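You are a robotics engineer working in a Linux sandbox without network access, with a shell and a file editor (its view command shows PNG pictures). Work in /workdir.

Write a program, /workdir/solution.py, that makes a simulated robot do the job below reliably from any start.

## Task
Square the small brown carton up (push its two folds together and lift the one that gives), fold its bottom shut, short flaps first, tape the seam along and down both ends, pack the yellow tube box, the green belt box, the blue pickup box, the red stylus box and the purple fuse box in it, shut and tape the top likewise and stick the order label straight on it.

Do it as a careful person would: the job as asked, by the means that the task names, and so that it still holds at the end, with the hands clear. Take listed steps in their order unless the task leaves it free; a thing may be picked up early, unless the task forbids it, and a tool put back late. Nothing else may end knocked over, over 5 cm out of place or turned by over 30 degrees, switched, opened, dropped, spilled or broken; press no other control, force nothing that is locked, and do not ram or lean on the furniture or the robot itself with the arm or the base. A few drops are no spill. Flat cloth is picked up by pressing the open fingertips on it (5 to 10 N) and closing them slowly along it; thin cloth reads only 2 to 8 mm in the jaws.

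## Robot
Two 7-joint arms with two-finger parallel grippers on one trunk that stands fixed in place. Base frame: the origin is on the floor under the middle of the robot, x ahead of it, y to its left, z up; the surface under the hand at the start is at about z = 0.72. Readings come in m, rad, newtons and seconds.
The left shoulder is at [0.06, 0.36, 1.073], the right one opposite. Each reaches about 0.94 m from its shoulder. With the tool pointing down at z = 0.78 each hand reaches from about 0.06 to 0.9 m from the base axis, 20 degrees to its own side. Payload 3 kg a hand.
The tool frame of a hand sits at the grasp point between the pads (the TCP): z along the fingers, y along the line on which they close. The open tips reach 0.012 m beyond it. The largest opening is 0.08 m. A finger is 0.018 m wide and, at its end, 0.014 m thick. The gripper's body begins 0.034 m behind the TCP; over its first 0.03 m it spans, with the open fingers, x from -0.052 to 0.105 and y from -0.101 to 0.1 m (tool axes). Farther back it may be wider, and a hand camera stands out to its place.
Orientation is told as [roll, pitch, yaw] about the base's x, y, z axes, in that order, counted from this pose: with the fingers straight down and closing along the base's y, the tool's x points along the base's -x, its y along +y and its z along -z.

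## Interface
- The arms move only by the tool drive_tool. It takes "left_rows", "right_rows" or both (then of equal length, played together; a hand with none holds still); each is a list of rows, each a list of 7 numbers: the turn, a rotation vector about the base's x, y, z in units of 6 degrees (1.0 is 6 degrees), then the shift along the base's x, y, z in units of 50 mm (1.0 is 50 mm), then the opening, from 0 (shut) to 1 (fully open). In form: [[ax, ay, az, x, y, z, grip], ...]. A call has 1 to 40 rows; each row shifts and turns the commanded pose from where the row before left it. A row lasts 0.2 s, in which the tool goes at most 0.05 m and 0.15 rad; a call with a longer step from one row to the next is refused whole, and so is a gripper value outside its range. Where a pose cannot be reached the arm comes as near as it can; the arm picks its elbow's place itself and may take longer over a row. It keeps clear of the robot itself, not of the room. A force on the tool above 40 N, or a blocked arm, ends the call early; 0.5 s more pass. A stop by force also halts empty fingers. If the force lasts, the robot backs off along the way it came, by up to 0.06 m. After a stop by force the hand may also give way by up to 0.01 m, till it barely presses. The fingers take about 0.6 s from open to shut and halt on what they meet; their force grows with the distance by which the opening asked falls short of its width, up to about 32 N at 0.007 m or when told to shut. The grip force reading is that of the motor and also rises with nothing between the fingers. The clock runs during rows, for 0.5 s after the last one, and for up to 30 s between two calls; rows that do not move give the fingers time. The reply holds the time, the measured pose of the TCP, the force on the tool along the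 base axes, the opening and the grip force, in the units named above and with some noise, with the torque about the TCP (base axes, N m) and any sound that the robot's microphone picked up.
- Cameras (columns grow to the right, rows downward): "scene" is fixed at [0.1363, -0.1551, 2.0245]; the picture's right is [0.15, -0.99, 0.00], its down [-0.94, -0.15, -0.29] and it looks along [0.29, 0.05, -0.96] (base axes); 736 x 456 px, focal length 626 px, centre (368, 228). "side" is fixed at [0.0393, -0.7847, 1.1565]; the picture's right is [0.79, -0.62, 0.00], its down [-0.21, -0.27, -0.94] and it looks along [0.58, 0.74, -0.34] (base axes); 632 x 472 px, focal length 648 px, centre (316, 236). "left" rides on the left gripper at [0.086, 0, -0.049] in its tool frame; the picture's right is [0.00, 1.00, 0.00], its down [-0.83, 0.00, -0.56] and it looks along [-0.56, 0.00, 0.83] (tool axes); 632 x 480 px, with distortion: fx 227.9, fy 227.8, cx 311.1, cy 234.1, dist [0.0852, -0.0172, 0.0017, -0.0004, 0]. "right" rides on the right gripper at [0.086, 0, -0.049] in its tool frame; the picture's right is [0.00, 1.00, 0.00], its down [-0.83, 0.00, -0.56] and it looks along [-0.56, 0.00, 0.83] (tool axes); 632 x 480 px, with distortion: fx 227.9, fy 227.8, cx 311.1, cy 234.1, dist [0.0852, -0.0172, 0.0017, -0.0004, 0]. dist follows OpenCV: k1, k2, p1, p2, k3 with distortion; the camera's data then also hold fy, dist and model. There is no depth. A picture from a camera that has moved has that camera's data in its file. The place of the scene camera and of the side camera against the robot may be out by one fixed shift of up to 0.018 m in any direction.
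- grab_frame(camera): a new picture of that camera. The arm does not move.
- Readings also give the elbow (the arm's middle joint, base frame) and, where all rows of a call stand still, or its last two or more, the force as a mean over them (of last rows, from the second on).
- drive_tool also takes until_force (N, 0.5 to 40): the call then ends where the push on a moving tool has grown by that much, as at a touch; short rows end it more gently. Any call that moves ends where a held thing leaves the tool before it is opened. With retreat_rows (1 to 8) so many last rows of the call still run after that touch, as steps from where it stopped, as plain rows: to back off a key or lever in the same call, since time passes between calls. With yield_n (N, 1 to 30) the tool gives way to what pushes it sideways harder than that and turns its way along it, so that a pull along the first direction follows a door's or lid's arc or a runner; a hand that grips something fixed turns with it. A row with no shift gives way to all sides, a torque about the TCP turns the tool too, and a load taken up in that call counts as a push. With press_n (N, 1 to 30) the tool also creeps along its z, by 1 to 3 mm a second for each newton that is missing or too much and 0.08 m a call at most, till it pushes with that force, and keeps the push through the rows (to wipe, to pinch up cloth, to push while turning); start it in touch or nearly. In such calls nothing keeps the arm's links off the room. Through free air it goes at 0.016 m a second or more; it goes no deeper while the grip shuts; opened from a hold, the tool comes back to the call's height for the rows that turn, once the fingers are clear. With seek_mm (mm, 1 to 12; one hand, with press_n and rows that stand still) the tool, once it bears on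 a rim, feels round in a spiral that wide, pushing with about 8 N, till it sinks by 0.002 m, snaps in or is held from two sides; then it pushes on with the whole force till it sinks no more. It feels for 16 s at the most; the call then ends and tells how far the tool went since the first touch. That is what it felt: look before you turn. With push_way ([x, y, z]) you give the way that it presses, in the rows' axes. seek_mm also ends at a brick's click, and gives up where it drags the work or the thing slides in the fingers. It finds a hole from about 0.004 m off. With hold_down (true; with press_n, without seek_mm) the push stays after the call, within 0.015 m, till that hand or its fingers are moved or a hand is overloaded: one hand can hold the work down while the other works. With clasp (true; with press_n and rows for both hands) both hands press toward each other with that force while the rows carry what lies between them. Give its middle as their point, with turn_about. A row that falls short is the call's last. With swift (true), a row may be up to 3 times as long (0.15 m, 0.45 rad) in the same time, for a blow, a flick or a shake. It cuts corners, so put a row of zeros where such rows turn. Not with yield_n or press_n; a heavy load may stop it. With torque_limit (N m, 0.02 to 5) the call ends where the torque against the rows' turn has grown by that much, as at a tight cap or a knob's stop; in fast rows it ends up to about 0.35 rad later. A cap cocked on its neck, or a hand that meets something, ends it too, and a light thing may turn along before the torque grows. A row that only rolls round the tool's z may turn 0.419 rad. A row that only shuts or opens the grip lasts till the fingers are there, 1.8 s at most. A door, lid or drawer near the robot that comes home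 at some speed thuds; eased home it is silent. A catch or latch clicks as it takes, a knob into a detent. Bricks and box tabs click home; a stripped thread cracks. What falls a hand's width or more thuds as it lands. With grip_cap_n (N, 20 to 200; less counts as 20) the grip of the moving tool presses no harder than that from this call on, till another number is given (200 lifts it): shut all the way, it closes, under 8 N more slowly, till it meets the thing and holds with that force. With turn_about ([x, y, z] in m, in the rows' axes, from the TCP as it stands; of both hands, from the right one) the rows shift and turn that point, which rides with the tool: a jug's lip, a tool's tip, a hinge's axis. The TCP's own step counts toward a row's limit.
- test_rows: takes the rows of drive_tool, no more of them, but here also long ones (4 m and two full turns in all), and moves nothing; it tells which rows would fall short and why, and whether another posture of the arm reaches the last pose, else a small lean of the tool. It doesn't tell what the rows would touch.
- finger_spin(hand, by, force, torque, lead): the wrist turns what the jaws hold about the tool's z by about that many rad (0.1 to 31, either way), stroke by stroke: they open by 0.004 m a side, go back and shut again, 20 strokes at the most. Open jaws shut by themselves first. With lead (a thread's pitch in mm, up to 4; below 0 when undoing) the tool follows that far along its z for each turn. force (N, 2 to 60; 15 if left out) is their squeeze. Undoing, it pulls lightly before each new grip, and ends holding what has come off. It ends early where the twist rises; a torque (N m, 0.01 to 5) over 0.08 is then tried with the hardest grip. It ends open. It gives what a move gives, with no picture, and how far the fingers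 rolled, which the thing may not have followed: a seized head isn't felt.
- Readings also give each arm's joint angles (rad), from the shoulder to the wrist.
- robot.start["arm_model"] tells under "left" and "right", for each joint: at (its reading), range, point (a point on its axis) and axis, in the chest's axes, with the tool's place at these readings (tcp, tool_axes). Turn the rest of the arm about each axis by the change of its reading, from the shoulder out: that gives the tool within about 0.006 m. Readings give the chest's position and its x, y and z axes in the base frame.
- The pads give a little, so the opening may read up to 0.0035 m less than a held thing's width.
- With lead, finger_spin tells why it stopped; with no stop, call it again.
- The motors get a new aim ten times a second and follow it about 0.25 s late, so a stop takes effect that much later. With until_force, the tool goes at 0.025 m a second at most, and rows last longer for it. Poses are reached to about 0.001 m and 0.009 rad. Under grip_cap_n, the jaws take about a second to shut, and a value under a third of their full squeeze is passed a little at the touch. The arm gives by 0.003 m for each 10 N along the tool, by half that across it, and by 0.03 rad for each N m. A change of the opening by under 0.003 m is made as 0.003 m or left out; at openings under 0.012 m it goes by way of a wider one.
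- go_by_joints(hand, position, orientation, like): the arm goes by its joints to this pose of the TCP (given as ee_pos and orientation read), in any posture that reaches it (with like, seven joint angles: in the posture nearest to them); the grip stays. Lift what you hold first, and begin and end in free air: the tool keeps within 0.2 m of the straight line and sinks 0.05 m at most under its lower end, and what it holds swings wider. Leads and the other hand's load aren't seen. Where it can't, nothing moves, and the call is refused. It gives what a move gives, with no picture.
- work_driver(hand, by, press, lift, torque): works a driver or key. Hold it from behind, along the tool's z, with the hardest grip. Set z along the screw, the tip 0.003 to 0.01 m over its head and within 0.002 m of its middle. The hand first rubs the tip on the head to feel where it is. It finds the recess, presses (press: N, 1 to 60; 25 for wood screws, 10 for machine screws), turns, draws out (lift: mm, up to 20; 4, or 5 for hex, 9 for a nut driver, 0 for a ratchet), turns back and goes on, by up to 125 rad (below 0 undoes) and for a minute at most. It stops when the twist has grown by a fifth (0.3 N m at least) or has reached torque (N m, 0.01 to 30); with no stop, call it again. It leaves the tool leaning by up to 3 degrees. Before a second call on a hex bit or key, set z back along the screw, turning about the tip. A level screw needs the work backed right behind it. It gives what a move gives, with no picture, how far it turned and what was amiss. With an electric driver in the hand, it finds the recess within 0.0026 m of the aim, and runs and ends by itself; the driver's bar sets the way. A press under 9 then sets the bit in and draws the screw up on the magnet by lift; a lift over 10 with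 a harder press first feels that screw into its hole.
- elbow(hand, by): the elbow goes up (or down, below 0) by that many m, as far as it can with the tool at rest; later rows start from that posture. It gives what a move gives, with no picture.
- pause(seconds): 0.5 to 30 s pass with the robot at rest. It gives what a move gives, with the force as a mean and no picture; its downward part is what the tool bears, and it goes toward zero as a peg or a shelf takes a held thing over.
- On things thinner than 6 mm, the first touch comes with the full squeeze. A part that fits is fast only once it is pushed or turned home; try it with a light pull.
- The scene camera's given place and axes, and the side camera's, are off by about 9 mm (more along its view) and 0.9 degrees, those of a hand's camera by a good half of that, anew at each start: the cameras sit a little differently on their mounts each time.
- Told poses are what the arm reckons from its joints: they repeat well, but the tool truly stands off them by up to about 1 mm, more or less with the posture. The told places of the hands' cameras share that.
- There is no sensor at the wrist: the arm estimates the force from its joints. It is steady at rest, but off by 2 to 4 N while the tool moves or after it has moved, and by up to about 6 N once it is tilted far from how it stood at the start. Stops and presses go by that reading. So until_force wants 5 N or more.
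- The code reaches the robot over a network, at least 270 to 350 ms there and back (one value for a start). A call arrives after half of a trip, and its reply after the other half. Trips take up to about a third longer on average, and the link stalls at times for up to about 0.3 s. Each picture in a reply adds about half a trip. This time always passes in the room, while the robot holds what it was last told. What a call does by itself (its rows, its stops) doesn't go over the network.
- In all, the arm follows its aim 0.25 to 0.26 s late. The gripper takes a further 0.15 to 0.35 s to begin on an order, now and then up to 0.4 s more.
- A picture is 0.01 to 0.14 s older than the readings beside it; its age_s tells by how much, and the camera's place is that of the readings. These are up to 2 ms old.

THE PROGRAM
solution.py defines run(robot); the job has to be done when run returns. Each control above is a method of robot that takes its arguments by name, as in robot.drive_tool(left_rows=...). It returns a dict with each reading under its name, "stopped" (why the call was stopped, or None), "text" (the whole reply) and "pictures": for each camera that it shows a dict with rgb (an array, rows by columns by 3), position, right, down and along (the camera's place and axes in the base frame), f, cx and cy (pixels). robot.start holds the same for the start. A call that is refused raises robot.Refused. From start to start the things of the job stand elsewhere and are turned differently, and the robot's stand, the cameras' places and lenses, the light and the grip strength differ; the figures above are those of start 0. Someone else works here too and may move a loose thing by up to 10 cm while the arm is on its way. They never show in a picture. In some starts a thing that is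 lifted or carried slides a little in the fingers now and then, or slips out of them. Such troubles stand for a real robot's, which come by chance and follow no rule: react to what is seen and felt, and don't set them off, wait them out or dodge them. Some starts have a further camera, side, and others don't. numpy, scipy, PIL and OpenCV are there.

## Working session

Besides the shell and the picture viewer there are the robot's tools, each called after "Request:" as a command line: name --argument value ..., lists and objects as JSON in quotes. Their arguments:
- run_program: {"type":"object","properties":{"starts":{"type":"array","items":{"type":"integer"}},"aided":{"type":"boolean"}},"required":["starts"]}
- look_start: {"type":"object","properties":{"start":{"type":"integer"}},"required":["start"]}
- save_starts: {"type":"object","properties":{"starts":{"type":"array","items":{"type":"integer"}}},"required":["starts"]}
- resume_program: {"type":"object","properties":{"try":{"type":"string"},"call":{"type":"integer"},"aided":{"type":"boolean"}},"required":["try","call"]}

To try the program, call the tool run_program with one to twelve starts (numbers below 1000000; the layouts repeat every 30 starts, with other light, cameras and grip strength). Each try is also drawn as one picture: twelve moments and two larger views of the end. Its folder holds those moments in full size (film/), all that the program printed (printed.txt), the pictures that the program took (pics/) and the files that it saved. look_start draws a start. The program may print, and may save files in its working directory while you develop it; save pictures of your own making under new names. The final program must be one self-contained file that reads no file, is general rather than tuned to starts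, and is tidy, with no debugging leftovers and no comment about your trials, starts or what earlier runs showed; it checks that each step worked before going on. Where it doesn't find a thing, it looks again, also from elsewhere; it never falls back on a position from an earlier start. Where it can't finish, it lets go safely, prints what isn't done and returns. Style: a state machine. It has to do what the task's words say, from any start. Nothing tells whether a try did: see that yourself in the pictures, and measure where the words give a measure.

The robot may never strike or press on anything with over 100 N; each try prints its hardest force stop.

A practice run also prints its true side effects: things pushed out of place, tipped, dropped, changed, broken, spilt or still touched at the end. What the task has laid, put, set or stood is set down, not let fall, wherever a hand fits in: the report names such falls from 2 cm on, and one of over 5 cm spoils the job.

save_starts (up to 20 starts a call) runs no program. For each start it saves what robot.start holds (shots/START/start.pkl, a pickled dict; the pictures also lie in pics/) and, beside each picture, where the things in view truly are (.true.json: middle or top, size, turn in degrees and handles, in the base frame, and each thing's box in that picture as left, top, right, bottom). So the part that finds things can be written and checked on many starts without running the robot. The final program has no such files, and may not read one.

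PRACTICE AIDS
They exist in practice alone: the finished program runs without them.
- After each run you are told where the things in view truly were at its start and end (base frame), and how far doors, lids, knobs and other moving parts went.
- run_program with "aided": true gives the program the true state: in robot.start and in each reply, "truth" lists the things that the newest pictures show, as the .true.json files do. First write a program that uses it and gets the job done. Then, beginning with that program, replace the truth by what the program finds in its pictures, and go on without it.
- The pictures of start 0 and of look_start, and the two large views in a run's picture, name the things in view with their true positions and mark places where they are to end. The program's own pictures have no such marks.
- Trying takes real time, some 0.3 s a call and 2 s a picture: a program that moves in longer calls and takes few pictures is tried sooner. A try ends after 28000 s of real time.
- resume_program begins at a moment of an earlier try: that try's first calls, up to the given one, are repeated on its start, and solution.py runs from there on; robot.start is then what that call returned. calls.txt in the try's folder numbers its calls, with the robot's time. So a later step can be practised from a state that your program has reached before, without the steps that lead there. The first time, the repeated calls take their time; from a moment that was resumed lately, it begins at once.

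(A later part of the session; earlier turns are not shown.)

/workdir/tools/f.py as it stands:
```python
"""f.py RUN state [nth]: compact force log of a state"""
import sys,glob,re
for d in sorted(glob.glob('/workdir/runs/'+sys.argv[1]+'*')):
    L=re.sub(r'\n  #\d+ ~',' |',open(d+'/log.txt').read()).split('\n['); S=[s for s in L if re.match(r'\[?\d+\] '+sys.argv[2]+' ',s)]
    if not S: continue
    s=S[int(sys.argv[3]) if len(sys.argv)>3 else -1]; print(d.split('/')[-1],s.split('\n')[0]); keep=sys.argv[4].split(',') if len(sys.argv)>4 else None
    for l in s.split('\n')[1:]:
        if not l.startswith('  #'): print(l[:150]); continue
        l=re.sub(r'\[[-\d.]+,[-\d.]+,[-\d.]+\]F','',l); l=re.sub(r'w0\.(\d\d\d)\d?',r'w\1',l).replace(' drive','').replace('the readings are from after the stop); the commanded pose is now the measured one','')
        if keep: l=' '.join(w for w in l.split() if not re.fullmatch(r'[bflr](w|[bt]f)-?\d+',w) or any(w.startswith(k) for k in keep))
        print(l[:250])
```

Request:
run_program --starts '[1,3,6,26,13,4]' --aided true

```text
start 1: the program ran to its end; ended at 196 s after 79 calls; force stops 0; side effects: sc carton on the floor; picture: runs/059_start1/film.png
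truly, at the start (base frame, m): small brown carton middle [0.635, 0.118, 0.732], turned -90.0 degrees; yellow tube box middle [0.857, 0.286, 0.742], turned 63.0 degrees; small brown carton inside top [0.598, 0.117, 0.801], turned -90.0 degrees; green belt box middle [0.705, 0.305, 0.741], turned -90.0 degrees; blue pickup box middle [0.538, 0.398, 0.745], turned 97.0 degrees; red stylus box middle [0.62, 0.27, 0.743], turned -90.0 degrees; purple fuse box middle [0.562, 0.3, 0.741], turned -116.0 degrees; order label middle [0.723, -0.208, 0.805], turned -90.0 degrees; small brown carton back bottom flap middle [0.557, -0.017, 0.74], turned to 0.0 degrees (shut 90.0, open 0.0); small brown carton right bottom flap middle [0.561, -0.05, 0.734], turned to -0.0 degrees (shut 90.0, open 0.0); small brown carton back wall middle [0.635, -0.017, 0.74], turned to 178.0 degrees (shut 90.0, open 0.0); small brown carton front bottom flap middle [0.557, 0.118, 0.732], turned to 0.0 degrees (shut 90.0, open 0.0); small brown carton left bottom flap middle [0.561, 0.15, 0.738], turned to 0.0 degrees (shut 90.0, open 0.0); packing job board middle [0.66, 0.0, 0.725], turned -90.0 degrees; small brown carton back top flap middle [0.713, -0.017, 0.74], turned to 0.0 degrees (shut 90.0, open 0.0); small brown carton left wall middle [0.635, 0.15, 0.738], turned to 2.0 degrees (shut 90.0, open 0.0)
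truly, at the end (base frame, m): small brown carton middle [0.341, -0.055, 0.123], turned 5.0 degrees; yellow tube box middle [0.857, 0.286, 0.742], turned 64.0 degrees; green belt box middle [0.705, 0.305, 0.741], turned -90.0 degrees; blue pickup box middle [0.538, 0.399, 0.745], turned 96.0 degrees; red stylus box middle [0.62, 0.27, 0.743], turned -90.0 degrees; purple fuse box middle [0.562, 0.3, 0.741], turned -116.0 degrees; order label middle [0.723, -0.208, 0.805], turned -90.0 degrees; label feeder middle [0.761, -0.208, 0.767], turned -90.0 degrees; packing job board middle [0.66, 0.0, 0.725], turned -90.0 degrees; red tape gun middle [0.758, 0.034, 0.8], turned -164.0 degrees; folded orange t-shirt middle [0.593, 0.001, 0.531], turned 1.0 degrees
truly, parts that move: small brown carton back bottom flap turns from 90 (shut) to 0 (open) degrees: 0 at the start, -1.5 to 89.9 on the way, 89.9 at the end; small brown carton right bottom flap turns from 90 (shut) to 0 (open) degrees: -0 at the start, -0 to 90 on the way, 89.7 at the end; small brown carton back wall turns from 90 (shut) to 0 (open) degrees: 178 at the start, 55.2 to 178 on the way, 92.9 at the end; small brown carton front bottom flap turns from 90 (shut) to 0 (open) degrees: 0 at the start, -0.9 to 90 on the way, 90 at the end; small brown carton left bottom flap turns from 90 (shut) to 0 (open) degrees: 0 at the start, 0 to 89.7 on the way, 89.7 at the end; small brown carton back top flap turns from 90 (shut) to 0 (open) degrees: 0 at the start, 0 to 1.9 on the way, 1.9 at the end; small brown carton left wall turns from 90 (shut) to 0 (open) degrees: 2 at the start, 2 to 124.8 on the way, 87.1 at the end; small brown carton left top flap turns from 90 (shut) to 0 (open) degrees: 0 at the start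, 0 to 0 on the way, 0 at the end
In 'tape': stopped in row 5 (right hand): the held thing left the tool; the commanded pose is now the measured one
stop at stand the flap is not between the fingers

start 3: the program ran to its end; ended at 29 s after 22 calls; force stops 0; side effects: none; picture: runs/059_start3/film.png
truly, at the start (base frame, m): small brown carton middle [0.435, 0.068, 0.732], turned -90.0 degrees; yellow tube box middle [0.585, 0.255, 0.747], turned -90.0 degrees; small brown carton inside top [0.398, 0.067, 0.801], turned -90.0 degrees; green belt box middle [0.505, 0.255, 0.741], turned -90.0 degrees; blue pickup box middle [0.366, 0.329, 0.747], turned 95.0 degrees; red stylus box middle [0.651, 0.192, 0.733], turned 96.0 degrees; purple fuse box middle [0.34, 0.255, 0.741], turned -90.0 degrees; order label middle [0.523, -0.258, 0.805], turned -90.0 degrees; small brown carton back wall middle [0.435, -0.067, 0.74], turned to 178.0 degrees (shut 90.0, open 0.0); small brown carton back bottom flap middle [0.357, -0.067, 0.74], turned to 0.0 degrees (shut 90.0, open 0.0); small brown carton back top flap middle [0.513, -0.067, 0.74], turned to 0.0 degrees (shut 90.0, open 0.0); packing job board middle [0.46, -0.05, 0.725], turned -90.0 degrees; small brown carton front bottom flap middle [0.357, 0.068, 0.732], turned to 0.0 degrees (shut 90.0, open 0.0); small brown carton left wall middle [0.435, 0.1, 0.738], turned to 2.0 degrees (shut 90.0, open 0.0); small brown carton left bottom flap middle [0.361, 0.1, 0.738], turned to 0.0 degrees (shut 90.0, open 0.0); small brown carton front top flap middle [0.513, 0.068, 0.732], turned to 0.0 degrees (shut 90.0, open 0.0)
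truly, at the end (base frame, m): small brown carton middle [0.435, 0.068, 0.732], turned -90.0 degrees; yellow tube box middle [0.585, 0.255, 0.747], turned -90.0 degrees; small brown carton inside top [0.398, 0.067, 0.801], turned -90.0 degrees; green belt box middle [0.505, 0.255, 0.741], turned -90.0 degrees; blue pickup box middle [0.366, 0.329, 0.747], turned 95.0 degrees; red stylus box middle [0.684, 0.266, 0.733], turned 100.0 degrees; purple fuse box middle [0.34, 0.255, 0.741], turned -90.0 degrees; order label middle [0.523, -0.258, 0.805], turned -90.0 degrees; small brown carton left top flap middle [0.509, 0.1, 0.738], turned to 0.0 degrees (shut 90.0, open 0.0); small brown carton front top flap middle [0.513, 0.068, 0.732], turned to 0.0 degrees (shut 90.0, open 0.0); small brown carton left wall middle [0.435, 0.1, 0.738], turned to 2.0 degrees (shut 90.0, open 0.0); red tape gun middle [0.461, -0.385, 0.759], turned 180.0 degrees; label feeder middle [0.561, -0.258, 0.767], turned -90.0 degrees; carton leaflet middle [0.733, -0.05, 0.853], turned -90.0 degrees; small brown carton back top flap middle [0.513, -0.067, 0.74], turned to 0.0 degrees (shut 90.0, open 0.0); small brown carton left bottom flap middle [0.361, 0.1, 0.738], turned to 0.0 degrees (shut 90.0, open 0.0)
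truly, parts that move: small brown carton back wall turns from 90 (shut) to 0 (open) degrees: 178 at the start, 178 to 178 on the way, 178 at the end; small brown carton back bottom flap turns from 90 (shut) to 0 (open) degrees: 0 at the start, 0 to 0 on the way, 0 at the end; small brown carton back top flap turns from 90 (shut) to 0 (open) degrees: 0 at the start, 0 to 0 on the way, 0 at the end; small brown carton front bottom flap turns from 90 (shut) to 0 (open) degrees: 0 at the start, 0 to 0 on the way, 0 at the end; small brown carton left wall turns from 90 (shut) to 0 (open) degrees: 2 at the start, 2 to 2 on the way, 2 at the end; small brown carton left bottom flap turns from 90 (shut) to 0 (open) degrees: 0 at the start, 0 to 0 on the way, 0 at the end; small brown carton front top flap turns from 90 (shut) to 0 (open) degrees: 0 at the start, 0 to 0 on the way, 0 at the end; small brown carton left top flap turns from 90 (shut) to 0 (open) degrees: 0 at the start, 0 to 0 on the way, 0 at the end
stop at clear the red stylus box is not between the fingers

start 6: the program ran to its end; ended at 218 s after 90 calls; force stops 0; side effects: none; picture: runs/059_start6/film.png
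truly, at the start (base frame, m): small brown carton middle [0.635, -0.082, 0.732], turned -90.0 degrees; yellow tube box middle [0.854, 0.085, 0.742], turned 112.0 degrees; small brown carton inside top [0.598, -0.083, 0.801], turned -90.0 degrees; green belt box middle [0.705, 0.105, 0.741], turned -90.0 degrees; blue pickup box middle [0.819, 0.2, 0.745], turned 20.0 degrees; red stylus box middle [0.62, 0.07, 0.743], turned -90.0 degrees; purple fuse box middle [0.554, 0.093, 0.741], turned 40.0 degrees; order label middle [0.723, -0.408, 0.805], turned -90.0 degrees; small brown carton back wall middle [0.635, -0.217, 0.74], turned to 178.0 degrees (shut 90.0, open 0.0); small brown carton back bottom flap middle [0.557, -0.217, 0.74], turned to 0.0 degrees (shut 90.0, open 0.0); small brown carton right bottom flap middle [0.561, -0.25, 0.734], turned to -0.0 degrees (shut 90.0, open 0.0); small brown carton back top flap middle [0.713, -0.217, 0.74], turned to 0.0 degrees (shut 90.0, open 0.0); packing job board middle [0.66, -0.2, 0.725], turned -90.0 degrees; small brown carton front bottom flap middle [0.557, -0.082, 0.732], turned to 0.0 degrees (shut 90.0, open 0.0); small brown carton left wall middle [0.635, -0.05, 0.738], turned to 2.0 degrees (shut 90.0, open 0.0); small brown carton front top flap middle [0.713, -0.082, 0.732], turned to 0.0 degrees (shut 90.0, open 0.0)
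truly, at the end (base frame, m): small brown carton middle [0.595, -0.18, 0.841], turned -1.0 degrees; yellow tube box middle [0.855, 0.085, 0.742], turned 111.0 degrees; small brown carton inside top [0.596, -0.11, 0.879], turned -1.0 degrees; green belt box middle [0.705, 0.105, 0.741], turned -90.0 degrees; blue pickup box middle [0.819, 0.201, 0.745], turned 19.0 degrees; red stylus box middle [0.62, 0.07, 0.743], turned -90.0 degrees; purple fuse box middle [0.554, 0.093, 0.741], turned 40.0 degrees; order label middle [0.723, -0.408, 0.805], turned -90.0 degrees; small brown carton back bottom flap middle [0.603, -0.076, 0.884], turned to 90.3 degrees (shut 90.0, open 0.0); small brown carton front bottom flap middle [0.595, -0.145, 0.884], turned to 90.3 degrees (shut 90.0, open 0.0); small brown carton back wall middle [0.603, -0.041, 0.841], turned to 92.8 degrees (shut 90.0, open 0.0); small brown carton right bottom flap middle [0.667, -0.11, 0.881], turned to 89.9 degrees (shut 90.0, open 0.0); small brown carton left bottom flap middle [0.532, -0.111, 0.881], turned to 89.9 degrees (shut 90.0, open 0.0); small brown carton right wall middle [0.701, -0.112, 0.841], turned to 87.2 degrees (shut 90.0, open 0.0); small brown carton left wall middle [0.497, -0.109, 0.841], turned to 87.2 degrees (shut 90.0, open 0.0); small brown carton back top flap middle [0.603, -0.042, 0.764], turned to 1.3 degrees (shut 90.0, open 0.0)
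truly, parts that move: small brown carton back wall turns from 90 (shut) to 0 (open) degrees: 178 at the start, 55.4 to 178 on the way, 92.8 at the end; small brown carton back bottom flap turns from 90 (shut) to 0 (open) degrees: 0 at the start, -1 to 90.3 on the way, 90.3 at the end; small brown carton right bottom flap turns from 90 (shut) to 0 (open) degrees: -0 at the start, -0 to 90.1 on the way, 89.9 at the end; small brown carton back top flap turns from 90 (shut) to 0 (open) degrees: 0 at the start, 0 to 1.9 on the way, 1.3 at the end; small brown carton front bottom flap turns from 90 (shut) to 0 (open) degrees: 0 at the start, 0 to 90.4 on the way, 90.3 at the end; small brown carton left wall turns from 90 (shut) to 0 (open) degrees: 2 at the start, 2 to 124.6 on the way, 87.2 at the end; small brown carton front top flap turns from 90 (shut) to 0 (open) degrees: 0 at the start, 0 to 2.1 on the way, 0.4 at the end; small brown carton left bottom flap turns from 90 (shut) to 0 (open) degrees: 0 at the start, 0 to 90 on the way, 89.9 at the end

start 26: the program ran to its end; ended at 31 s after 17 calls; force stops 1, the hardest at 40 N; side effects: sc carton right is still touched; sc carton back is still touched; sc carton left is still touched; picture: runs/059_start26/film.png
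truly, at the start (base frame, m): small brown carton middle [0.535, 0.118, 0.732], turned -90.0 degrees; yellow tube box middle [0.685, 0.305, 0.747], turned -90.0 degrees; small brown carton inside top [0.498, 0.117, 0.801], turned -90.0 degrees; green belt box middle [0.605, 0.305, 0.741], turned -90.0 degrees; blue pickup box middle [0.469, 0.373, 0.747], turned 79.0 degrees; red stylus box middle [0.759, 0.277, 0.733], turned 56.0 degrees; purple fuse box middle [0.44, 0.305, 0.741], turned -90.0 degrees; order label middle [0.623, -0.208, 0.805], turned -90.0 degrees; label feeder middle [0.661, -0.208, 0.767], turned -90.0 degrees; carton leaflet middle [0.833, 0.0, 0.853], turned -90.0 degrees; small brown carton right top flap middle [0.609, -0.05, 0.734], turned to -0.0 degrees (shut 90.0, open 0.0); small brown carton back top flap middle [0.613, -0.017, 0.74], turned to 0.0 degrees (shut 90.0, open 0.0); small brown carton right wall middle [0.535, -0.05, 0.734], turned to 2.0 degrees (shut 90.0, open 0.0); small brown carton back wall middle [0.535, -0.017, 0.74], turned to 178.0 degrees (shut 90.0, open 0.0); packing job board middle [0.56, 0.0, 0.725], turned -90.0 degrees; small brown carton left bottom flap middle [0.461, 0.15, 0.738], turned to 0.0 degrees (shut 90.0, open 0.0)
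truly, at the end (base frame, m): small brown carton middle [0.536, 0.024, 0.732], turned -90.0 degrees; yellow tube box middle [0.685, 0.305, 0.747], turned -90.0 degrees; small brown carton inside top [0.499, 0.025, 0.802], turned -90.0 degrees; green belt box middle [0.605, 0.305, 0.741], turned -90.0 degrees; blue pickup box middle [0.469, 0.373, 0.747], turned 79.0 degrees; red stylus box middle [0.759, 0.277, 0.733], turned 56.0 degrees; purple fuse box middle [0.44, 0.305, 0.741], turned -90.0 degrees; order label middle [0.623, -0.208, 0.805], turned -90.0 degrees; small brown carton left wall middle [0.537, 0.109, 0.799], turned to 74.5 degrees (shut 90.0, open 0.0); small brown carton back wall middle [0.536, -0.011, 0.866], turned to 105.5 degrees (shut 90.0, open 0.0); small brown carton right wall middle [0.535, -0.095, 0.799], turned to 74.5 degrees (shut 90.0, open 0.0); small brown carton back bottom flap middle [0.458, -0.01, 0.866], turned to 0.0 degrees (shut 90.0, open 0.0); small brown carton left bottom flap middle [0.463, 0.109, 0.799], turned to 0.0 degrees (shut 90.0, open 0.0); small brown carton left top flap middle [0.61, 0.108, 0.799], turned to 0.0 degrees (shut 90.0, open 0.0); small brown carton right bottom flap middle [0.462, -0.095, 0.799], turned to -0.0 degrees (shut 90.0, open 0.0); small brown carton back top flap middle [0.613, -0.011, 0.866], turned to 0.0 degrees (shut 90.0, open 0.0)
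truly, parts that move: small brown carton right top flap turns from 90 (shut) to 0 (open) degrees: -0 at the start, -0 to -0 on the way, -0 at the end; small brown carton back top flap turns from 90 (shut) to 0 (open) degrees: 0 at the start, 0 to 0 on the way, 0 at the end; small brown carton right wall turns from 90 (shut) to 0 (open) degrees: 2 at the start, 2 to 74.7 on the way, 74.5 at the end; small brown carton back wall turns from 90 (shut) to 0 (open) degrees: 178 at the start, 105.3 to 178 on the way, 105.5 at the end; small brown carton left bottom flap turns from 90 (shut) to 0 (open) degrees: 0 at the start, 0 to 0 on the way, 0 at the end; small brown carton front bottom flap turns from 90 (shut) to 0 (open) degrees: 0 at the start, 0 to 0 on the way, 0 at the end; small brown carton left wall turns from 90 (shut) to 0 (open) degrees: 2 at the start, 2 to 74.7 on the way, 74.5 at the end; small brown carton back bottom flap turns from 90 (shut) to 0 (open) degrees: 0 at the start, 0 to 0 on the way, 0 at the end
stop at square stopped in row 40 (left hand): the force on the tool passed its limit at 40 N (the readings are from after the stop); the commanded pose is now the measured one

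start 13: the program ran to its end; ended at 267 s after 117 calls; force stops 0; side effects: none; picture: runs/059_start13/film.png
truly, at the start (base frame, m): small brown carton middle [0.585, 0.018, 0.732], turned -90.0 degrees; yellow tube box middle [0.735, 0.205, 0.747], turned -90.0 degrees; small brown carton inside top [0.548, 0.017, 0.801], turned -90.0 degrees; green belt box middle [0.655, 0.205, 0.741], turned -90.0 degrees; blue pickup box middle [0.433, 0.165, 0.745], turned 136.0 degrees; red stylus box middle [0.815, 0.149, 0.733], turned -68.0 degrees; purple fuse box middle [0.512, 0.171, 0.741], turned -99.0 degrees; order label middle [0.673, -0.308, 0.805], turned -90.0 degrees; label feeder middle [0.711, -0.308, 0.767], turned -90.0 degrees; small brown carton back top flap middle [0.663, -0.117, 0.74], turned to 0.0 degrees (shut 90.0, open 0.0); small brown carton back wall middle [0.585, -0.117, 0.74], turned to 178.0 degrees (shut 90.0, open 0.0); packing job board middle [0.61, -0.1, 0.725], turned -90.0 degrees; small brown carton right bottom flap middle [0.511, -0.15, 0.734], turned to -0.0 degrees (shut 90.0, open 0.0); small brown carton back bottom flap middle [0.507, -0.117, 0.74], turned to 0.0 degrees (shut 90.0, open 0.0); carton leaflet middle [0.883, -0.1, 0.853], turned -90.0 degrees; red tape gun middle [0.611, -0.435, 0.759], turned 180.0 degrees
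truly, at the end (base frame, m): small brown carton middle [0.553, -0.08, 0.841], turned 6.0 degrees; yellow tube box middle [0.735, 0.205, 0.747], turned -90.0 degrees; small brown carton inside top [0.546, -0.011, 0.879], turned 6.0 degrees; green belt box middle [0.655, 0.205, 0.741], turned -90.0 degrees; blue pickup box middle [0.509, 0.36, 0.737], turned 90.0 degrees; red stylus box middle [0.689, 0.36, 0.733], turned -92.0 degrees; purple fuse box middle [0.512, 0.171, 0.741], turned -99.0 degrees; order label middle [0.673, -0.308, 0.805], turned -90.0 degrees; small brown carton back bottom flap middle [0.549, 0.025, 0.884], turned to 90.3 degrees (shut 90.0, open 0.0); small brown carton front bottom flap middle [0.55, -0.045, 0.884], turned to 90.4 degrees (shut 90.0, open 0.0); small brown carton back wall middle [0.545, 0.059, 0.841], turned to 92.9 degrees (shut 90.0, open 0.0); small brown carton right bottom flap middle [0.616, -0.002, 0.881], turned to 90.0 degrees (shut 90.0, open 0.0); small brown carton left bottom flap middle [0.482, -0.019, 0.881], turned to 90.0 degrees (shut 90.0, open 0.0); small brown carton right wall middle [0.651, 0.001, 0.841], turned to 87.1 degrees (shut 90.0, open 0.0); small brown carton left wall middle [0.448, -0.021, 0.841], turned to 87.1 degrees (shut 90.0, open 0.0); small brown carton back top flap middle [0.545, 0.058, 0.764], turned to 0.9 degrees (shut 90.0, open 0.0)
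truly, parts that move: small brown carton back top flap turns from 90 (shut) to 0 (open) degrees: 0 at the start, 0 to 4 on the way, 0.9 at the end; small brown carton back wall turns from 90 (shut) to 0 (open) degrees: 178 at the start, 55.8 to 178 on the way, 92.9 at the end; small brown carton right bottom flap turns from 90 (shut) to 0 (open) degrees: -0 at the start, -0 to 90.3 on the way, 90 at the end; small brown carton back bottom flap turns from 90 (shut) to 0 (open) degrees: 0 at the start, -1.5 to 90.4 on the way, 90.3 at the end; small brown carton left bottom flap turns from 90 (shut) to 0 (open) degrees: 0 at the start, 0 to 90 on the way, 90 at the end; small brown carton front bottom flap turns from 90 (shut) to 0 (open) degrees: 0 at the start, 0 to 90.4 on the way, 90.4 at the end; small brown carton left wall turns from 90 (shut) to 0 (open) degrees: 2 at the start, 2 to 124.2 on the way, 87.1 at the end; small brown carton left top flap turns from 90 (shut) to 0 (open) degrees: 0 at the start, 0 to 0 on the way, 0 at the end

start 4: the program ran to its end; ended at 245 s after 106 calls; force stops 0; side effects: none; picture: runs/059_start4/film.png
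truly, at the start (base frame, m): small brown carton middle [0.602, -0.055, 0.732], turned -91.0 degrees; yellow tube box middle [0.735, 0.155, 0.747], turned -90.0 degrees; small brown carton inside top [0.565, -0.054, 0.801], turned -91.0 degrees; green belt box middle [0.655, 0.155, 0.741], turned -90.0 degrees; blue pickup box middle [0.614, 0.253, 0.744], turned -42.0 degrees; red stylus box middle [0.501, 0.077, 0.743], turned 102.0 degrees; purple fuse box middle [0.514, 0.135, 0.741], turned -13.0 degrees; order label middle [0.673, -0.358, 0.805], turned -90.0 degrees; small brown carton back bottom flap middle [0.523, -0.188, 0.74], turned to 0.0 degrees (shut 90.0, open 0.0); small brown carton right bottom flap middle [0.526, -0.221, 0.734], turned to -0.0 degrees (shut 90.0, open 0.0); small brown carton back wall middle [0.6, -0.189, 0.74], turned to 178.0 degrees (shut 90.0, open 0.0); small brown carton right wall middle [0.6, -0.222, 0.734], turned to 2.0 degrees (shut 90.0, open 0.0); packing job board middle [0.61, -0.15, 0.725], turned -90.0 degrees; small brown carton front bottom flap middle [0.525, -0.053, 0.732], turned to 0.0 degrees (shut 90.0, open 0.0); small brown carton back top flap middle [0.678, -0.19, 0.74], turned to 0.0 degrees (shut 90.0, open 0.0); small brown carton right top flap middle [0.673, -0.223, 0.734], turned to -0.0 degrees (shut 90.0, open 0.0)
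truly, at the end (base frame, m): small brown carton middle [0.553, -0.131, 0.841], turned 7.0 degrees; yellow tube box middle [0.735, 0.155, 0.747], turned -90.0 degrees; small brown carton inside top [0.545, -0.062, 0.879], turned 7.0 degrees; green belt box middle [0.655, 0.155, 0.741], turned -90.0 degrees; blue pickup box middle [0.614, 0.254, 0.744], turned -42.0 degrees; red stylus box middle [0.51, 0.309, 0.733], turned 90.0 degrees; purple fuse box middle [0.514, 0.135, 0.741], turned -13.0 degrees; order label middle [0.673, -0.358, 0.805], turned -90.0 degrees; small brown carton back bottom flap middle [0.547, -0.027, 0.884], turned to 90.3 degrees (shut 90.0, open 0.0); small brown carton front bottom flap middle [0.549, -0.096, 0.884], turned to 90.4 degrees (shut 90.0, open 0.0); small brown carton back wall middle [0.543, 0.008, 0.841], turned to 92.9 degrees (shut 90.0, open 0.0); small brown carton right bottom flap middle [0.615, -0.052, 0.881], turned to 90.0 degrees (shut 90.0, open 0.0); small brown carton left bottom flap middle [0.481, -0.071, 0.881], turned to 90.0 degrees (shut 90.0, open 0.0); small brown carton right wall middle [0.649, -0.049, 0.841], turned to 87.1 degrees (shut 90.0, open 0.0); small brown carton left wall middle [0.447, -0.074, 0.841], turned to 87.1 degrees (shut 90.0, open 0.0); small brown carton back top flap middle [0.543, 0.007, 0.764], turned to 0.6 degrees (shut 90.0, open 0.0)
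truly, parts that move: small brown carton back bottom flap turns from 90 (shut) to 0 (open) degrees: 0 at the start, -1.5 to 90.4 on the way, 90.3 at the end; small brown carton right bottom flap turns from 90 (shut) to 0 (open) degrees: -0 at the start, -0 to 91.3 on the way, 90 at the end; small brown carton back wall turns from 90 (shut) to 0 (open) degrees: 178 at the start, 55.6 to 178 on the way, 92.9 at the end; small brown carton right wall turns from 90 (shut) to 0 (open) degrees: 2 at the start, 2 to 124.4 on the way, 87.1 at the end; small brown carton front bottom flap turns from 90 (shut) to 0 (open) degrees: 0 at the start, 0 to 90.4 on the way, 90.4 at the end; small brown carton back top flap turns from 90 (shut) to 0 (open) degrees: 0 at the start, 0 to 0.8 on the way, 0.6 at the end; small brown carton right top flap turns from 90 (shut) to 0 (open) degrees: -0 at the start, -0 to -0 on the way, -0 at the end; small brown carton left bottom flap turns from 90 (shut) to 0 (open) degrees: 0 at the start, 0 to 91 on the way, 90 at the end
```

```bash
cd /workdir; for s in 6 13 4 1; do echo == $s; grep -E '^  (S |grip|TROUBLE)' runs/059_start$s/log.txt | sed 's/, /,/g' | cut -c1-140; done
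```

```text
== 6
  grip 25.5
  S [-130,40,100] -> n-130.6 u40.7 F n-0.8 l1.0 z-3.4 T 0.30 0.03 0.26 w0.0220 gun[37,-18,15] C[-1,0,0] 
  S [-125,-66,100] -> n-125.8 u-66.1 F n-1.3 l0.2 z-2.7 T 0.22 0.15 0.28 w0.0220 gun[37,-18,14] C[-1,0,0] 
  S [-116,-66,100] -> n-116.6 u-66.0 F n-3.2 l1.5 z-4.5 T 0.00 0.01 0.21 w0.0220 gun[37,-17,15] C[-1,0,0] 
  S [-114,-63,100] -> n-113.5 u-63.3 F n-2.6 l1.4 z-4.6 T -0.04 -0.06 0.19 w0.0220 gun[37,-17,15] C[-1,0,0] 
  S [-111,-60,100] -> n-113.4 u-60.8 F n-4.1 l1.0 z-5.1 T 0.10 -0.16 -0.02 w0.0220 gun[37,-17,14] C[-1,0,0] 
  S [-109,-57,100] -> n-112.8 u-58.4 F n-6.0 l1.5 z-5.5 T 0.03 -0.23 -0.41 w0.0220 gun[36,-18,14] C[-1,0,0] 
  S [-106,-54,100] -> n-110.9 u-55.6 F n-6.5 l1.3 z-4.5 T 0.16 -0.10 -0.61 w0.0220 gun[36,-18,14] C[0,0,0] 
  S [-104,-51,100] -> n-108.4 u-53.0 F n-7.0 l1.4 z-4.6 T 0.16 -0.11 -0.47 w0.0222 gun[37,-19,15] C[0,0,0] 
  S [-101,-48,100] -> n-105.7 u-50.1 F n-6.6 l1.1 z-4.6 T 0.23 -0.09 -0.54 w0.0227 gun[37,-19,14] C[0,0,0] 
  S [-101,-36,100] -> n-105.2 u-37.6 F n-5.9 l0.3 z-5.2 T 0.02 -0.06 -0.59 w0.0227 gun[37,-19,14] C[0,0,0] rip
  S [-101,-24,100] -> n-105.3 u-25.7 F n-6.3 l0.9 z-6.5 T 0.02 -0.33 -0.46 w0.0227 gun[37,-20,14] C[0,0,0] rip
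  S [-101,-12,100] -> n-104.9 u-13.9 F n-6.3 l0.0 z-4.8 T 0.08 -0.02 -0.37 w0.0227 gun[36,-20,14] C[0,0,0] rip
  S [-104,-4,100] -> n-105.4 u-4.4 F n-3.4 l0.9 z-4.6 T 0.21 -0.00 -0.18 w0.0227 gun[36,-19,15] C[0,0,0] 
  S [-105,4,100] -> n-105.7 u4.4 F n-3.3 l1.0 z-2.5 T 0.16 -0.11 -0.04 w0.0222 gun[37,-18,14] C[0,0,0] rip
  S [-100,8,95] -> n-104.2 u7.4 F n-6.7 l1.0 z-2.5 T 0.27 -0.01 -0.41 w0.0222 gun[37,-18,14] C[0,0,0] 
  S [-90,8,85] -> n-96.1 u9.2 F n-6.9 l1.1 z0.4 T 0.17 -0.20 -0.68 w0.0229 gun[37,-20,14] C[0,0,0] 
  S [-50,8,85] -> n-56.9 u10.2 F n-6.8 l0.5 z3.5 T 0.18 -0.22 -0.83 w0.0268 gun[35,-27,14] C[0,0,0] 
  S [70,8,80] -> n69.1 u11.3 F n-5.1 l0.9 z10.1 T -0.07 -0.03 0.08 w0.0220 gun[38,-18,15] C[0,0,0] rip
  S [95,8,78] -> n94.0 u11.1 F n-4.2 l0.6 z9.7 T -0.04 -0.04 -0.04 w0.0220 gun[38,-18,15] C[0,0,0] rip
  S [106,6,70] -> n105.0 u10.7 F n-2.8 l-0.2 z8.0 T -0.07 0.07 -0.15 w0.0220 gun[37,-18,15] C[0,0,0] 
  S [112,2,55] -> n113.4 u1.9 F n-1.1 l0.3 z-2.8 T 0.03 0.14 0.50 w0.0222 gun[38,-17,15] C[0,0,0] 
  S [112,-6,40] -> n112.7 u-5.8 F n-3.0 l0.7 z-2.6 T -0.13 0.03 0.50 w0.0227 gun[38,-16,14] C[0,0,0] rip
  S [111,-18,30] -> n112.1 u-18.3 F n-2.7 l0.5 z-1.2 T -0.36 -0.03 0.46 w0.0229 gun[39,-16,14] C[0,0,0] 
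  S [110,-30,30] -> n111.6 u-30.1 F n-0.1 l0.5 z-1.7 T -0.43 0.10 0.71 w0.0229 gun[39,-16,15] C[0,0,0] 
  S [110,-45,30] -> n111.5 u-44.8 F n0.6 l0.8 z-1.5 T -0.26 0.09 0.65 w0.0229 gun[40,-15,15] C[0,0,0] 
  S [110,-60,30] -> n111.4 u-60.1 F n0.4 l0.4 z-2.2 T -0.36 -0.09 0.74 w0.0229 gun[38,-15,15] C[0,0,0] 
  S [110,-66,30] -> n111.1 u-65.6 F n1.0 l0.2 z-2.0 T -0.23 0.12 0.83 w0.0229 gun[39,-15,15] C[-1,0,0] 
  S [113,-67,38] -> n112.4 u-65.4 F n-1.0 l1.0 z-4.3 T 0.14 0.27 0.44 w0.0229 gun[39,-15,15] C[-1,0,0] 
  S [115,-68,45] -> n114.5 u-66.6 F n-0.5 l1.5 z-4.4 T 0.12 0.26 0.54 w0.0229 gun[39,-16,15] C[-1,0,0] 
  S [118,-72,53] -> n122.3 u-70.5 F n8.5 l0.7 z0.9 T 0.31 0.19 0.66 w0.0229 gun[39,-15,15] C[-1,0,0] 
  S [130,-66,54] -> n129.0 u-64.5 F n-1.8 l1.3 z-4.8 T 0.12 -0.09 0.49 w0.0229 gun[39,-15,14] C[-1,0,0] 
  S [160,-50,55] -> n159.1 u-49.1 F n-2.7 l0.7 z-5.1 T 0.11 -0.03 0.45 w0.0229 gun[38,-15,15] C[-1,0,0] 
== 13
  grip 27.0
  S [-130,40,112] -> n-129.6 u40.4 F n1.1 l-2.1 z-7.6 T 0.16 -0.32 0.10 w0.0218 gun[37,-18,14] C[0,0,0] 
  S [-125,-66,112] -> n-124.9 u-65.1 F n1.3 l0.1 z-7.2 T 0.24 -0.33 -0.03 w0.0218 gun[37,-18,15] C[0,0,0] 
  S [-116,-66,112] -> n-115.9 u-65.5 F n1.3 l-0.2 z-7.7 T 0.18 -0.35 0.17 w0.0218 gun[37,-18,14] C[0,0,0] 
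  S [-114,-63,112] -> n-113.0 u-62.6 F n1.0 l-1.3 z-7.9 T 0.07 -0.39 0.09 w0.0218 gun[37,-18,14] C[0,0,0] 
  S [-111,-60,112] -> n-113.0 u-60.5 F n-1.8 l-1.3 z-6.4 T 0.14 -0.24 -0.21 w0.0218 gun[37,-18,14] C[0,0,0] 
  S [-109,-57,112] -> n-111.9 u-58.3 F n-4.2 l-1.0 z-7.1 T 0.08 -0.40 -0.50 w0.0218 gun[37,-18,14] C[1,0,1] 
  S [-106,-54,112] -> n-109.8 u-55.4 F n-4.4 l-0.3 z-7.3 T 0.05 -0.37 -0.63 w0.0222 gun[37,-18,14] C[1,0,1] 
  S [-104,-51,112] -> n-107.7 u-52.7 F n-4.2 l-1.3 z-6.6 T 0.15 -0.35 -0.57 w0.0222 gun[36,-19,14] C[1,0,1] 
  S [-101,-48,112] -> n-104.6 u-49.5 F n-3.1 l-1.6 z-7.4 T 0.17 -0.40 -0.64 w0.0226 gun[36,-20,14] C[1,0,1] 
  S [-101,-36,112] -> n-104.7 u-37.4 F n-3.3 l-1.3 z-7.6 T 0.06 -0.30 -0.45 w0.0226 gun[36,-20,14] C[1,0,0] rip
  S [-101,-24,112] -> n-104.5 u-25.4 F n-3.6 l-1.8 z-8.0 T 0.13 -0.30 -0.51 w0.0226 gun[36,-20,14] C[1,0,0] rip
  S [-101,-12,112] -> n-104.4 u-13.4 F n-3.1 l-0.6 z-6.6 T 0.27 -0.29 -0.53 w0.0226 gun[37,-19,15] C[1,0,0] rip
  S [-104,-4,112] -> n-104.7 u-4.0 F n-1.1 l-1.8 z-7.5 T 0.23 -0.46 -0.10 w0.0226 gun[36,-19,14] C[1,0,0] 
  S [-105,4,100] -> n-106.3 u5.0 F n-2.5 l-1.8 z-4.5 T 0.23 -0.25 -0.14 w0.0222 gun[38,-18,14] C[1,0,0] 
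  S [-100,8,95] -> n-103.8 u8.3 F n-3.4 l-0.4 z-4.8 T 0.37 -0.40 -0.44 w0.0222 gun[38,-19,14] C[1,0,0] rip
  S [-90,8,85] -> n-95.0 u9.7 F n-3.8 l-1.6 z-1.8 T 0.48 -0.26 -0.60 w0.0226 gun[37,-19,14] C[1,0,0] 
  S [-50,8,85] -> n-51.6 u12.5 F n-0.9 l-1.8 z6.5 T 0.28 -0.40 -0.35 w0.0265 gun[35,-27,14] C[1,0,0] 
  S [70,8,80] -> n70.2 u11.6 F n-1.2 l-0.8 z5.7 T 0.10 -0.32 0.12 w0.0218 gun[38,-18,15] C[1,0,0] rip
  S [95,8,78] -> n94.7 u11.6 F n0.8 l-1.9 z5.6 T 0.27 -0.18 0.16 w0.0218 gun[38,-17,15] C[1,0,0] rip
  S [106,6,70] -> n103.5 u11.1 F n-0.9 l-0.7 z5.7 T 0.29 -0.17 -0.35 w0.0218 gun[38,-18,15] C[1,0,0] 
  S [112,2,55] -> n109.1 u8.2 F n2.7 l-1.4 z5.7 T 0.46 -0.06 -0.54 w0.0222 gun[38,-18,15] C[1,0,0] 
  S [112,-6,40] -> n110.1 u-0.6 F n0.4 l-0.7 z1.0 T 0.36 -0.01 -0.77 w0.0234 gun[36,-21,15] C[1,0,0] 
  S [111,-18,30] -> n108.4 u-12.7 F n0.5 l-2.5 z0.2 T 0.31 -0.17 -0.67 w0.0250 gun[34,-23,15] C[1,0,0] 
  S [110,-30,30] -> n107.5 u-22.7 F n1.2 l-1.9 z0.2 T 0.48 -0.08 -0.92 w0.0261 gun[32,-24,15] C[1,0,0] rip
  S [110,-45,30] -> n106.7 u-37.1 F n2.3 l-2.1 z1.9 T 0.34 0.12 -1.04 w0.0285 gun[30,-28,15] C[1,0,0] 
  S [110,-60,30] -> n105.1 u-49.2 F n2.1 l-1.4 z3.7 T 0.46 0.21 -1.52 w0.0300 gun[29,-30,15] C[1,0,0] 
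  S [110,-66,30] -> n104.1 u-53.6 F n1.7 l-2.6 z3.9 T 0.46 0.16 -1.64 w0.0308 gun[29,-31,15] C[1,0,0] 
  S [113,-67,38] -> n105.6 u-55.5 F n2.8 l-1.0 z4.7 T 0.42 0.19 -1.67 w0.0324 gun[28,-33,16] C[1,0,0] rip
  S [115,-68,45] -> n108.7 u-54.4 F n8.2 l-3.7 z9.1 T 0.57 -0.02 -1.92 w0.0331 gun[27,-33,17] C[1,1,0] rip
  S [118,-72,53] -> n109.5 u-53.6 F n19.1 l-6.8 z20.9 T 0.55 0.09 -2.71 w0.0347 gun[27,-35,17] C[1,4,0] 
  S [130,-66,54] -> n116.7 u-54.3 F n1.6 l-5.9 z8.8 T 0.82 0.22 -2.13 w0.0355 gun[26,-35,17] C[1,2,0] 
  S [160,-50,55] -> n156.9 u-47.4 F n-0.6 l-0.9 z-2.5 T 0.34 -0.23 -0.40 w0.0351 gun[27,-35,17] C[1,0,0] rip
== 4
  grip 26.0
  S [-130,40,112] -> n-131.3 u37.9 F n-2.1 l0.2 z-4.8 T -0.45 0.29 -0.30 w0.0218 gun[35,-18,13] C[0,0,0] 
  S [-125,-66,112] -> n-125.8 u-66.2 F n-0.7 l0.3 z-4.8 T -0.34 0.06 -0.17 w0.0218 gun[36,-17,14] C[0,0,0] 
  S [-116,-66,112] -> n-116.8 u-66.1 F n-1.8 l0.6 z-6.1 T -0.45 -0.14 -0.25 w0.0218 gun[36,-17,14] C[0,0,0] 
  S [-114,-63,112] -> n-114.6 u-63.4 F n-1.5 l0.4 z-6.1 T -0.37 -0.11 -0.26 w0.0218 gun[36,-17,14] C[0,0,0] 
  S [-111,-60,112] -> n-112.5 u-60.8 F n-1.7 l1.3 z-5.6 T -0.33 -0.09 -0.17 w0.0218 gun[35,-18,14] C[0,0,0] 
  S [-109,-57,112] -> n-111.5 u-58.5 F n-5.6 l0.0 z-6.8 T -0.64 -0.13 -0.68 w0.0218 gun[35,-18,14] C[1,0,1] 
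  S [-106,-54,112] -> n-109.6 u-55.7 F n-6.4 l0.4 z-7.1 T -0.60 -0.25 -0.73 w0.0218 gun[36,-18,14] C[3,-1,2] 
  S [-104,-51,112] -> n-108.1 u-52.9 F n-5.5 l-0.6 z-6.5 T -0.46 -0.24 -0.88 w0.0218 gun[35,-17,14] C[5,0,4] 
  S [-101,-48,112] -> n-105.9 u-49.4 F n-5.9 l0.4 z-5.9 T -0.38 -0.07 -0.92 w0.0218 gun[36,-17,14] C[7,0,5] 
  S [-101,-36,112] -> n-104.4 u-37.6 F n-5.4 l-0.6 z-6.2 T -0.27 -0.00 -0.74 w0.0218 gun[36,-18,14] C[8,-1,6] 
  S [-101,-24,112] -> n-104.2 u-26.2 F n-3.6 l-0.9 z-6.4 T -0.24 -0.08 -0.63 w0.0218 gun[35,-18,14] C[7,-1,5] 
  S [-101,-12,112] -> n-103.7 u-13.2 F n-4.2 l-0.6 z-5.2 T -0.19 0.02 -0.70 w0.0218 gun[36,-18,13] C[7,-1,5] 
  S [-104,-4,112] -> n-106.3 u-5.2 F n-3.7 l-1.6 z-5.5 T -0.29 0.02 -0.67 w0.0218 gun[36,-18,14] C[5,-1,3] 
  S [-105,4,100] -> n-106.1 u3.6 F n-2.5 l0.2 z-5.4 T -0.39 -0.10 -0.17 w0.0218 gun[36,-18,14] C[2,-1,0] rip
  S [-100,8,95] -> n-101.8 u8.2 F n-3.5 l1.9 z-3.2 T -0.38 -0.35 -0.31 w0.0218 gun[36,-17,14] C[2,-1,0] 
  S [-90,8,85] -> n-91.5 u9.6 F n-2.5 l1.3 z1.4 T -0.47 -0.59 -0.13 w0.0218 gun[35,-18,15] C[2,-1,0] 
  S [-50,8,85] -> n-51.3 u9.9 F n-3.2 l0.8 z4.1 T -0.48 -0.47 -0.19 w0.0218 gun[36,-18,14] C[2,-1,0] rip
  S [70,8,80] -> n67.9 u10.1 F n-2.9 l1.0 z7.4 T -0.42 -0.38 -0.33 w0.0218 gun[37,-18,15] C[2,-1,0] rip
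  S [95,8,78] -> n92.3 u9.9 F n-2.7 l0.4 z6.3 T -0.32 -0.61 -0.27 w0.0218 gun[36,-18,15] C[2,-1,0] rip
  S [106,6,70] -> n102.1 u9.8 F n-2.9 l1.2 z4.8 T -0.41 -0.46 -0.57 w0.0218 gun[37,-18,14] C[2,-1,0] 
  S [112,2,55] -> n107.5 u6.9 F n-2.0 l0.6 z5.5 T -0.27 -0.46 -0.84 w0.0224 gun[36,-19,14] C[2,-1,0] 
  S [112,-6,40] -> n108.4 u-0.9 F n-2.7 l-0.2 z4.5 T -0.25 -0.61 -1.04 w0.0232 gun[35,-20,14] C[2,-1,0] 
  S [111,-18,30] -> n106.8 u-11.5 F n-0.9 l1.2 z3.0 T -0.05 -0.58 -1.07 w0.0244 gun[33,-22,14] C[2,-1,0] 
  S [110,-30,30] -> n105.7 u-22.6 F n-1.1 l0.1 z2.6 T 0.00 -0.45 -1.12 w0.0260 gun[31,-24,15] C[2,-1,0] rip
  S [110,-45,30] -> n105.0 u-36.1 F n-0.3 l0.6 z4.4 T -0.22 -0.54 -1.31 w0.0280 gun[30,-27,14] C[2,-1,0] 
  S [110,-60,30] -> n103.3 u-48.3 F n0.1 l-1.2 z6.2 T 0.02 -0.32 -1.92 w0.0300 gun[29,-29,15] C[2,0,0] 
  S [110,-66,30] -> n102.6 u-53.6 F n-0.8 l-3.0 z7.3 T -0.13 -0.35 -1.83 w0.0311 gun[28,-31,16] C[2,0,0] rip
  S [113,-67,38] -> n104.1 u-54.8 F n-2.4 l-0.6 z5.9 T -0.10 -0.36 -2.00 w0.0322 gun[27,-32,16] C[2,0,0] 
  S [115,-68,45] -> n106.5 u-53.9 F n7.5 l-0.6 z12.8 T -0.09 -0.18 -2.36 w0.0330 gun[27,-33,16] C[2,0,0] rip
  S [118,-72,53] -> n107.3 u-53.8 F n16.8 l-7.0 z24.7 T 0.05 -0.26 -3.25 w0.0344 gun[27,-35,17] C[1,4,0] 
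  S [130,-66,54] -> n115.3 u-55.0 F n-2.2 l-2.7 z10.7 T 0.33 -0.14 -2.55 w0.0356 gun[26,-35,17] C[2,2,0] 
  S [160,-50,55] -> n155.6 u-47.0 F n-0.9 l0.3 z0.7 T -0.12 -0.28 -0.70 w0.0347 gun[27,-34,17] C[2,0,0] rip
== 1
  grip 21.8
  S [-130,40,100] -> n-129.6 u38.4 F n3.3 l0.6 z0.8 T 0.29 0.18 -0.13 w0.0218 gun[42,-17,13] C[0,0,0] 
  S [-125,-66,100] -> n-124.1 u-65.7 F n3.4 l0.2 z1.5 T 0.06 0.27 -0.19 w0.0218 gun[43,-18,13] C[0,0,0] 
  S [-116,-66,100] -> n-115.3 u-65.5 F n2.7 l-0.3 z0.5 T 0.17 0.20 -0.30 w0.0218 gun[43,-18,13] C[0,0,0] 
  S [-114,-63,100] -> n-114.5 u-63.4 F n0.3 l-0.0 z-0.1 T 0.06 -0.06 -0.39 w0.0218 gun[42,-17,13] C[0,0,0] 
  S [-111,-60,100] -> n-114.0 u-60.4 F n0.0 l0.0 z0.3 T 0.30 0.04 -0.58 w0.0218 gun[42,-17,13] C[0,0,0] 
  S [-109,-57,100] -> n-112.3 u-57.2 F n-0.5 l0.1 z0.3 T 0.23 0.15 -0.71 w0.0221 gun[42,-18,13] C[0,0,0] 
  S [-106,-54,100] -> n-110.0 u-54.2 F n-0.7 l-0.7 z0.5 T 0.28 0.21 -0.63 w0.0223 gun[42,-19,13] C[0,1,0] 
  S [-104,-51,100] -> n-107.5 u-51.8 F n-0.7 l0.1 z1.2 T 0.19 0.29 -0.69 w0.0225 gun[43,-19,13] C[0,1,0] 
  S [-101,-48,100] -> n-104.9 u-49.0 F n-1.4 l0.4 z0.3 T 0.27 0.12 -0.81 w0.0228 gun[42,-20,14] C[0,1,0] 
  S [-101,-36,100] -> n-104.3 u-36.6 F n-1.1 l0.4 z0.5 T 0.30 0.34 -0.54 w0.0230 gun[43,-20,13] C[0,0,0] 
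  S [-101,-24,100] -> n-104.4 u-24.7 F n0.3 l-0.1 z0.8 T 0.28 0.21 -0.67 w0.0230 gun[43,-20,13] C[0,0,0] 
  S [-101,-12,100] -> n-104.2 u-12.7 F n-0.9 l-0.4 z0.8 T 0.21 0.15 -0.60 w0.0230 gun[43,-20,13] C[0,0,0] 
  S [-104,-4,100] -> n-104.6 u-4.1 F n2.5 l-0.1 z0.4 T 0.47 0.05 -0.25 w0.0230 gun[42,-20,13] C[0,0,0] 
  S [-105,4,100] -> n-106.6 u3.6 F n1.0 l-0.1 z0.6 T 0.33 0.14 -0.51 w0.0225 gun[43,-20,13] C[0,0,0] 
  S [-100,8,95] -> n-103.9 u8.3 F n-1.4 l0.1 z2.4 T 0.25 0.14 -0.73 w0.0227 gun[43,-19,13] C[0,0,0] rip
  S [-90,8,85] -> n-94.3 u9.3 F n-1.6 l-0.1 z3.6 T 0.17 0.21 -0.73 w0.0232 gun[43,-21,12] C[0,0,0] 
  S [-50,8,85] -> n-55.0 u8.7 F n-1.7 l0.0 z1.9 T 0.34 0.11 -0.94 w0.0279 gun[40,-30,12] C[0,0,0] 
  TROUBLE the flap is not between the fingers
```

```bash
cd /workdir; python3 tools/f.py 059_start26 square 0; python3 tools/f.py 059_start1 tape 0 x | cut -c1-220 | head -12
```

```text
059_start26 1] square t=14 lying 0.535 0.051 y0.0 s88 [0 0 0 0]
  #13 t20 l[-1,2,-2]w0.0 r[0,0,2]w080  C[0.535,0.118,0.732]y-90t0 bbf0 bw178 ltf0 lw2 rbf-0 rtf-0 rw2 | le[0.4,-0.1,0.2][0.1,0.3,0.0] re[0.4,0.6,0.6][0.1,-0.1,-0.1]
  #14 t29 l[-1,8,0]w0.0 r[2,-3,2]w080 stopped in row 40 (left hand): the force on the tool passed its limit at 40 N ( C[0.536,0.024,0.732]y-90t0 bbf0 btf0 bw105 lbf0 ltf0 lw75 rbf-0 rw75
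  TROUBLE stopped in row 40 (left hand): the force on the tool passed its limit at 40 N (the readings are from after the stop); the commanded pose is 
END t=29

059_start1 0] tape x Carton(posture='inverted', x=np.float64(0.6136990728898395), y=np.float64(0.021928488012635063), yaw=np.float64(89.0), skew=2.9000000000000057, flaps=(90, 90, 89.5, 89.8))
#41 t112 r[-1,1,0]w079 C[0.609,-0.047,0.841]y-1t90 | re[0.3,-0.6,-0.4][-0.0,-0.1,-0.3]
#43 t117 r[-2,1,1]w021 C[0.609,-0.047,0.841]y-1t90 | re[-0.3,-0.4,-0.5][0.1,0.2,-0.1]
  grip 21.8
#44 t123 r[-3,0,1]w021 C[0.609,-0.047,0.841]y-1t90 | re[-0.8,-0.5,0.1][0.0,-0.0,0.2] roller l-220.6 n0.8 u52.1 gun[36,-17,14]
#45 t126 r[-3,1,1]w021 C[0.609,-0.047,0.841]y-1t90 | re[-1.5,0.7,-1.1][-0.2,-0.4,0.5] roller l-0.4 n-129.6 u40.4 gun[42,-17,13]
  S [-130, 40, 100] -> n-129.6 u38.4 F n3.3 l0.6 z0.8 T 0.29 0.18 -0.13 w0.0218 gun[42, -17, 13] C[0, 0, 0] 
#46 t129 r[-3,0,2]w021 C[0.609,-0.047,0.841]y-1t90 | re[-0.6,-0.2,0.2][0.1,0.1,0.3] roller l-0.3 n-124.1 u-63.7 gun[43,-18,13]
  S [-125, -66, 100] -> n-124.1 u-65.7 F n3.4 l0.2 z1.5 T 0.06 0.27 -0.19 w0.0218 gun[43, -18, 13] C[0, 0, 0] 
#48 t131 r[-3,0,0]w021 C[0.609,-0.047,0.841]y-1t90 | re[-0.4,-0.3,0.4][0.1,0.1,0.4] roller l-0.6 n-115.3 u-63.5 gun[43,-18,13]
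  S [-116, -66, 100] -> n-115.3 u-65.5 F n2.7 l-0.3 z0.5 T 0.17 0.20 -0.30 w0.0218 gun[43, -18, 13] C[0, 0, 0] 
#49 t133 r[0,0,0]w021 C[0.609,-0.047,0.841]y-1t90 | re[0.0,0.0,-0.1][0.0,-0.3,0.2] roller l-0.1 n-114.5 u-61.4 gun[42,-17,13]
```

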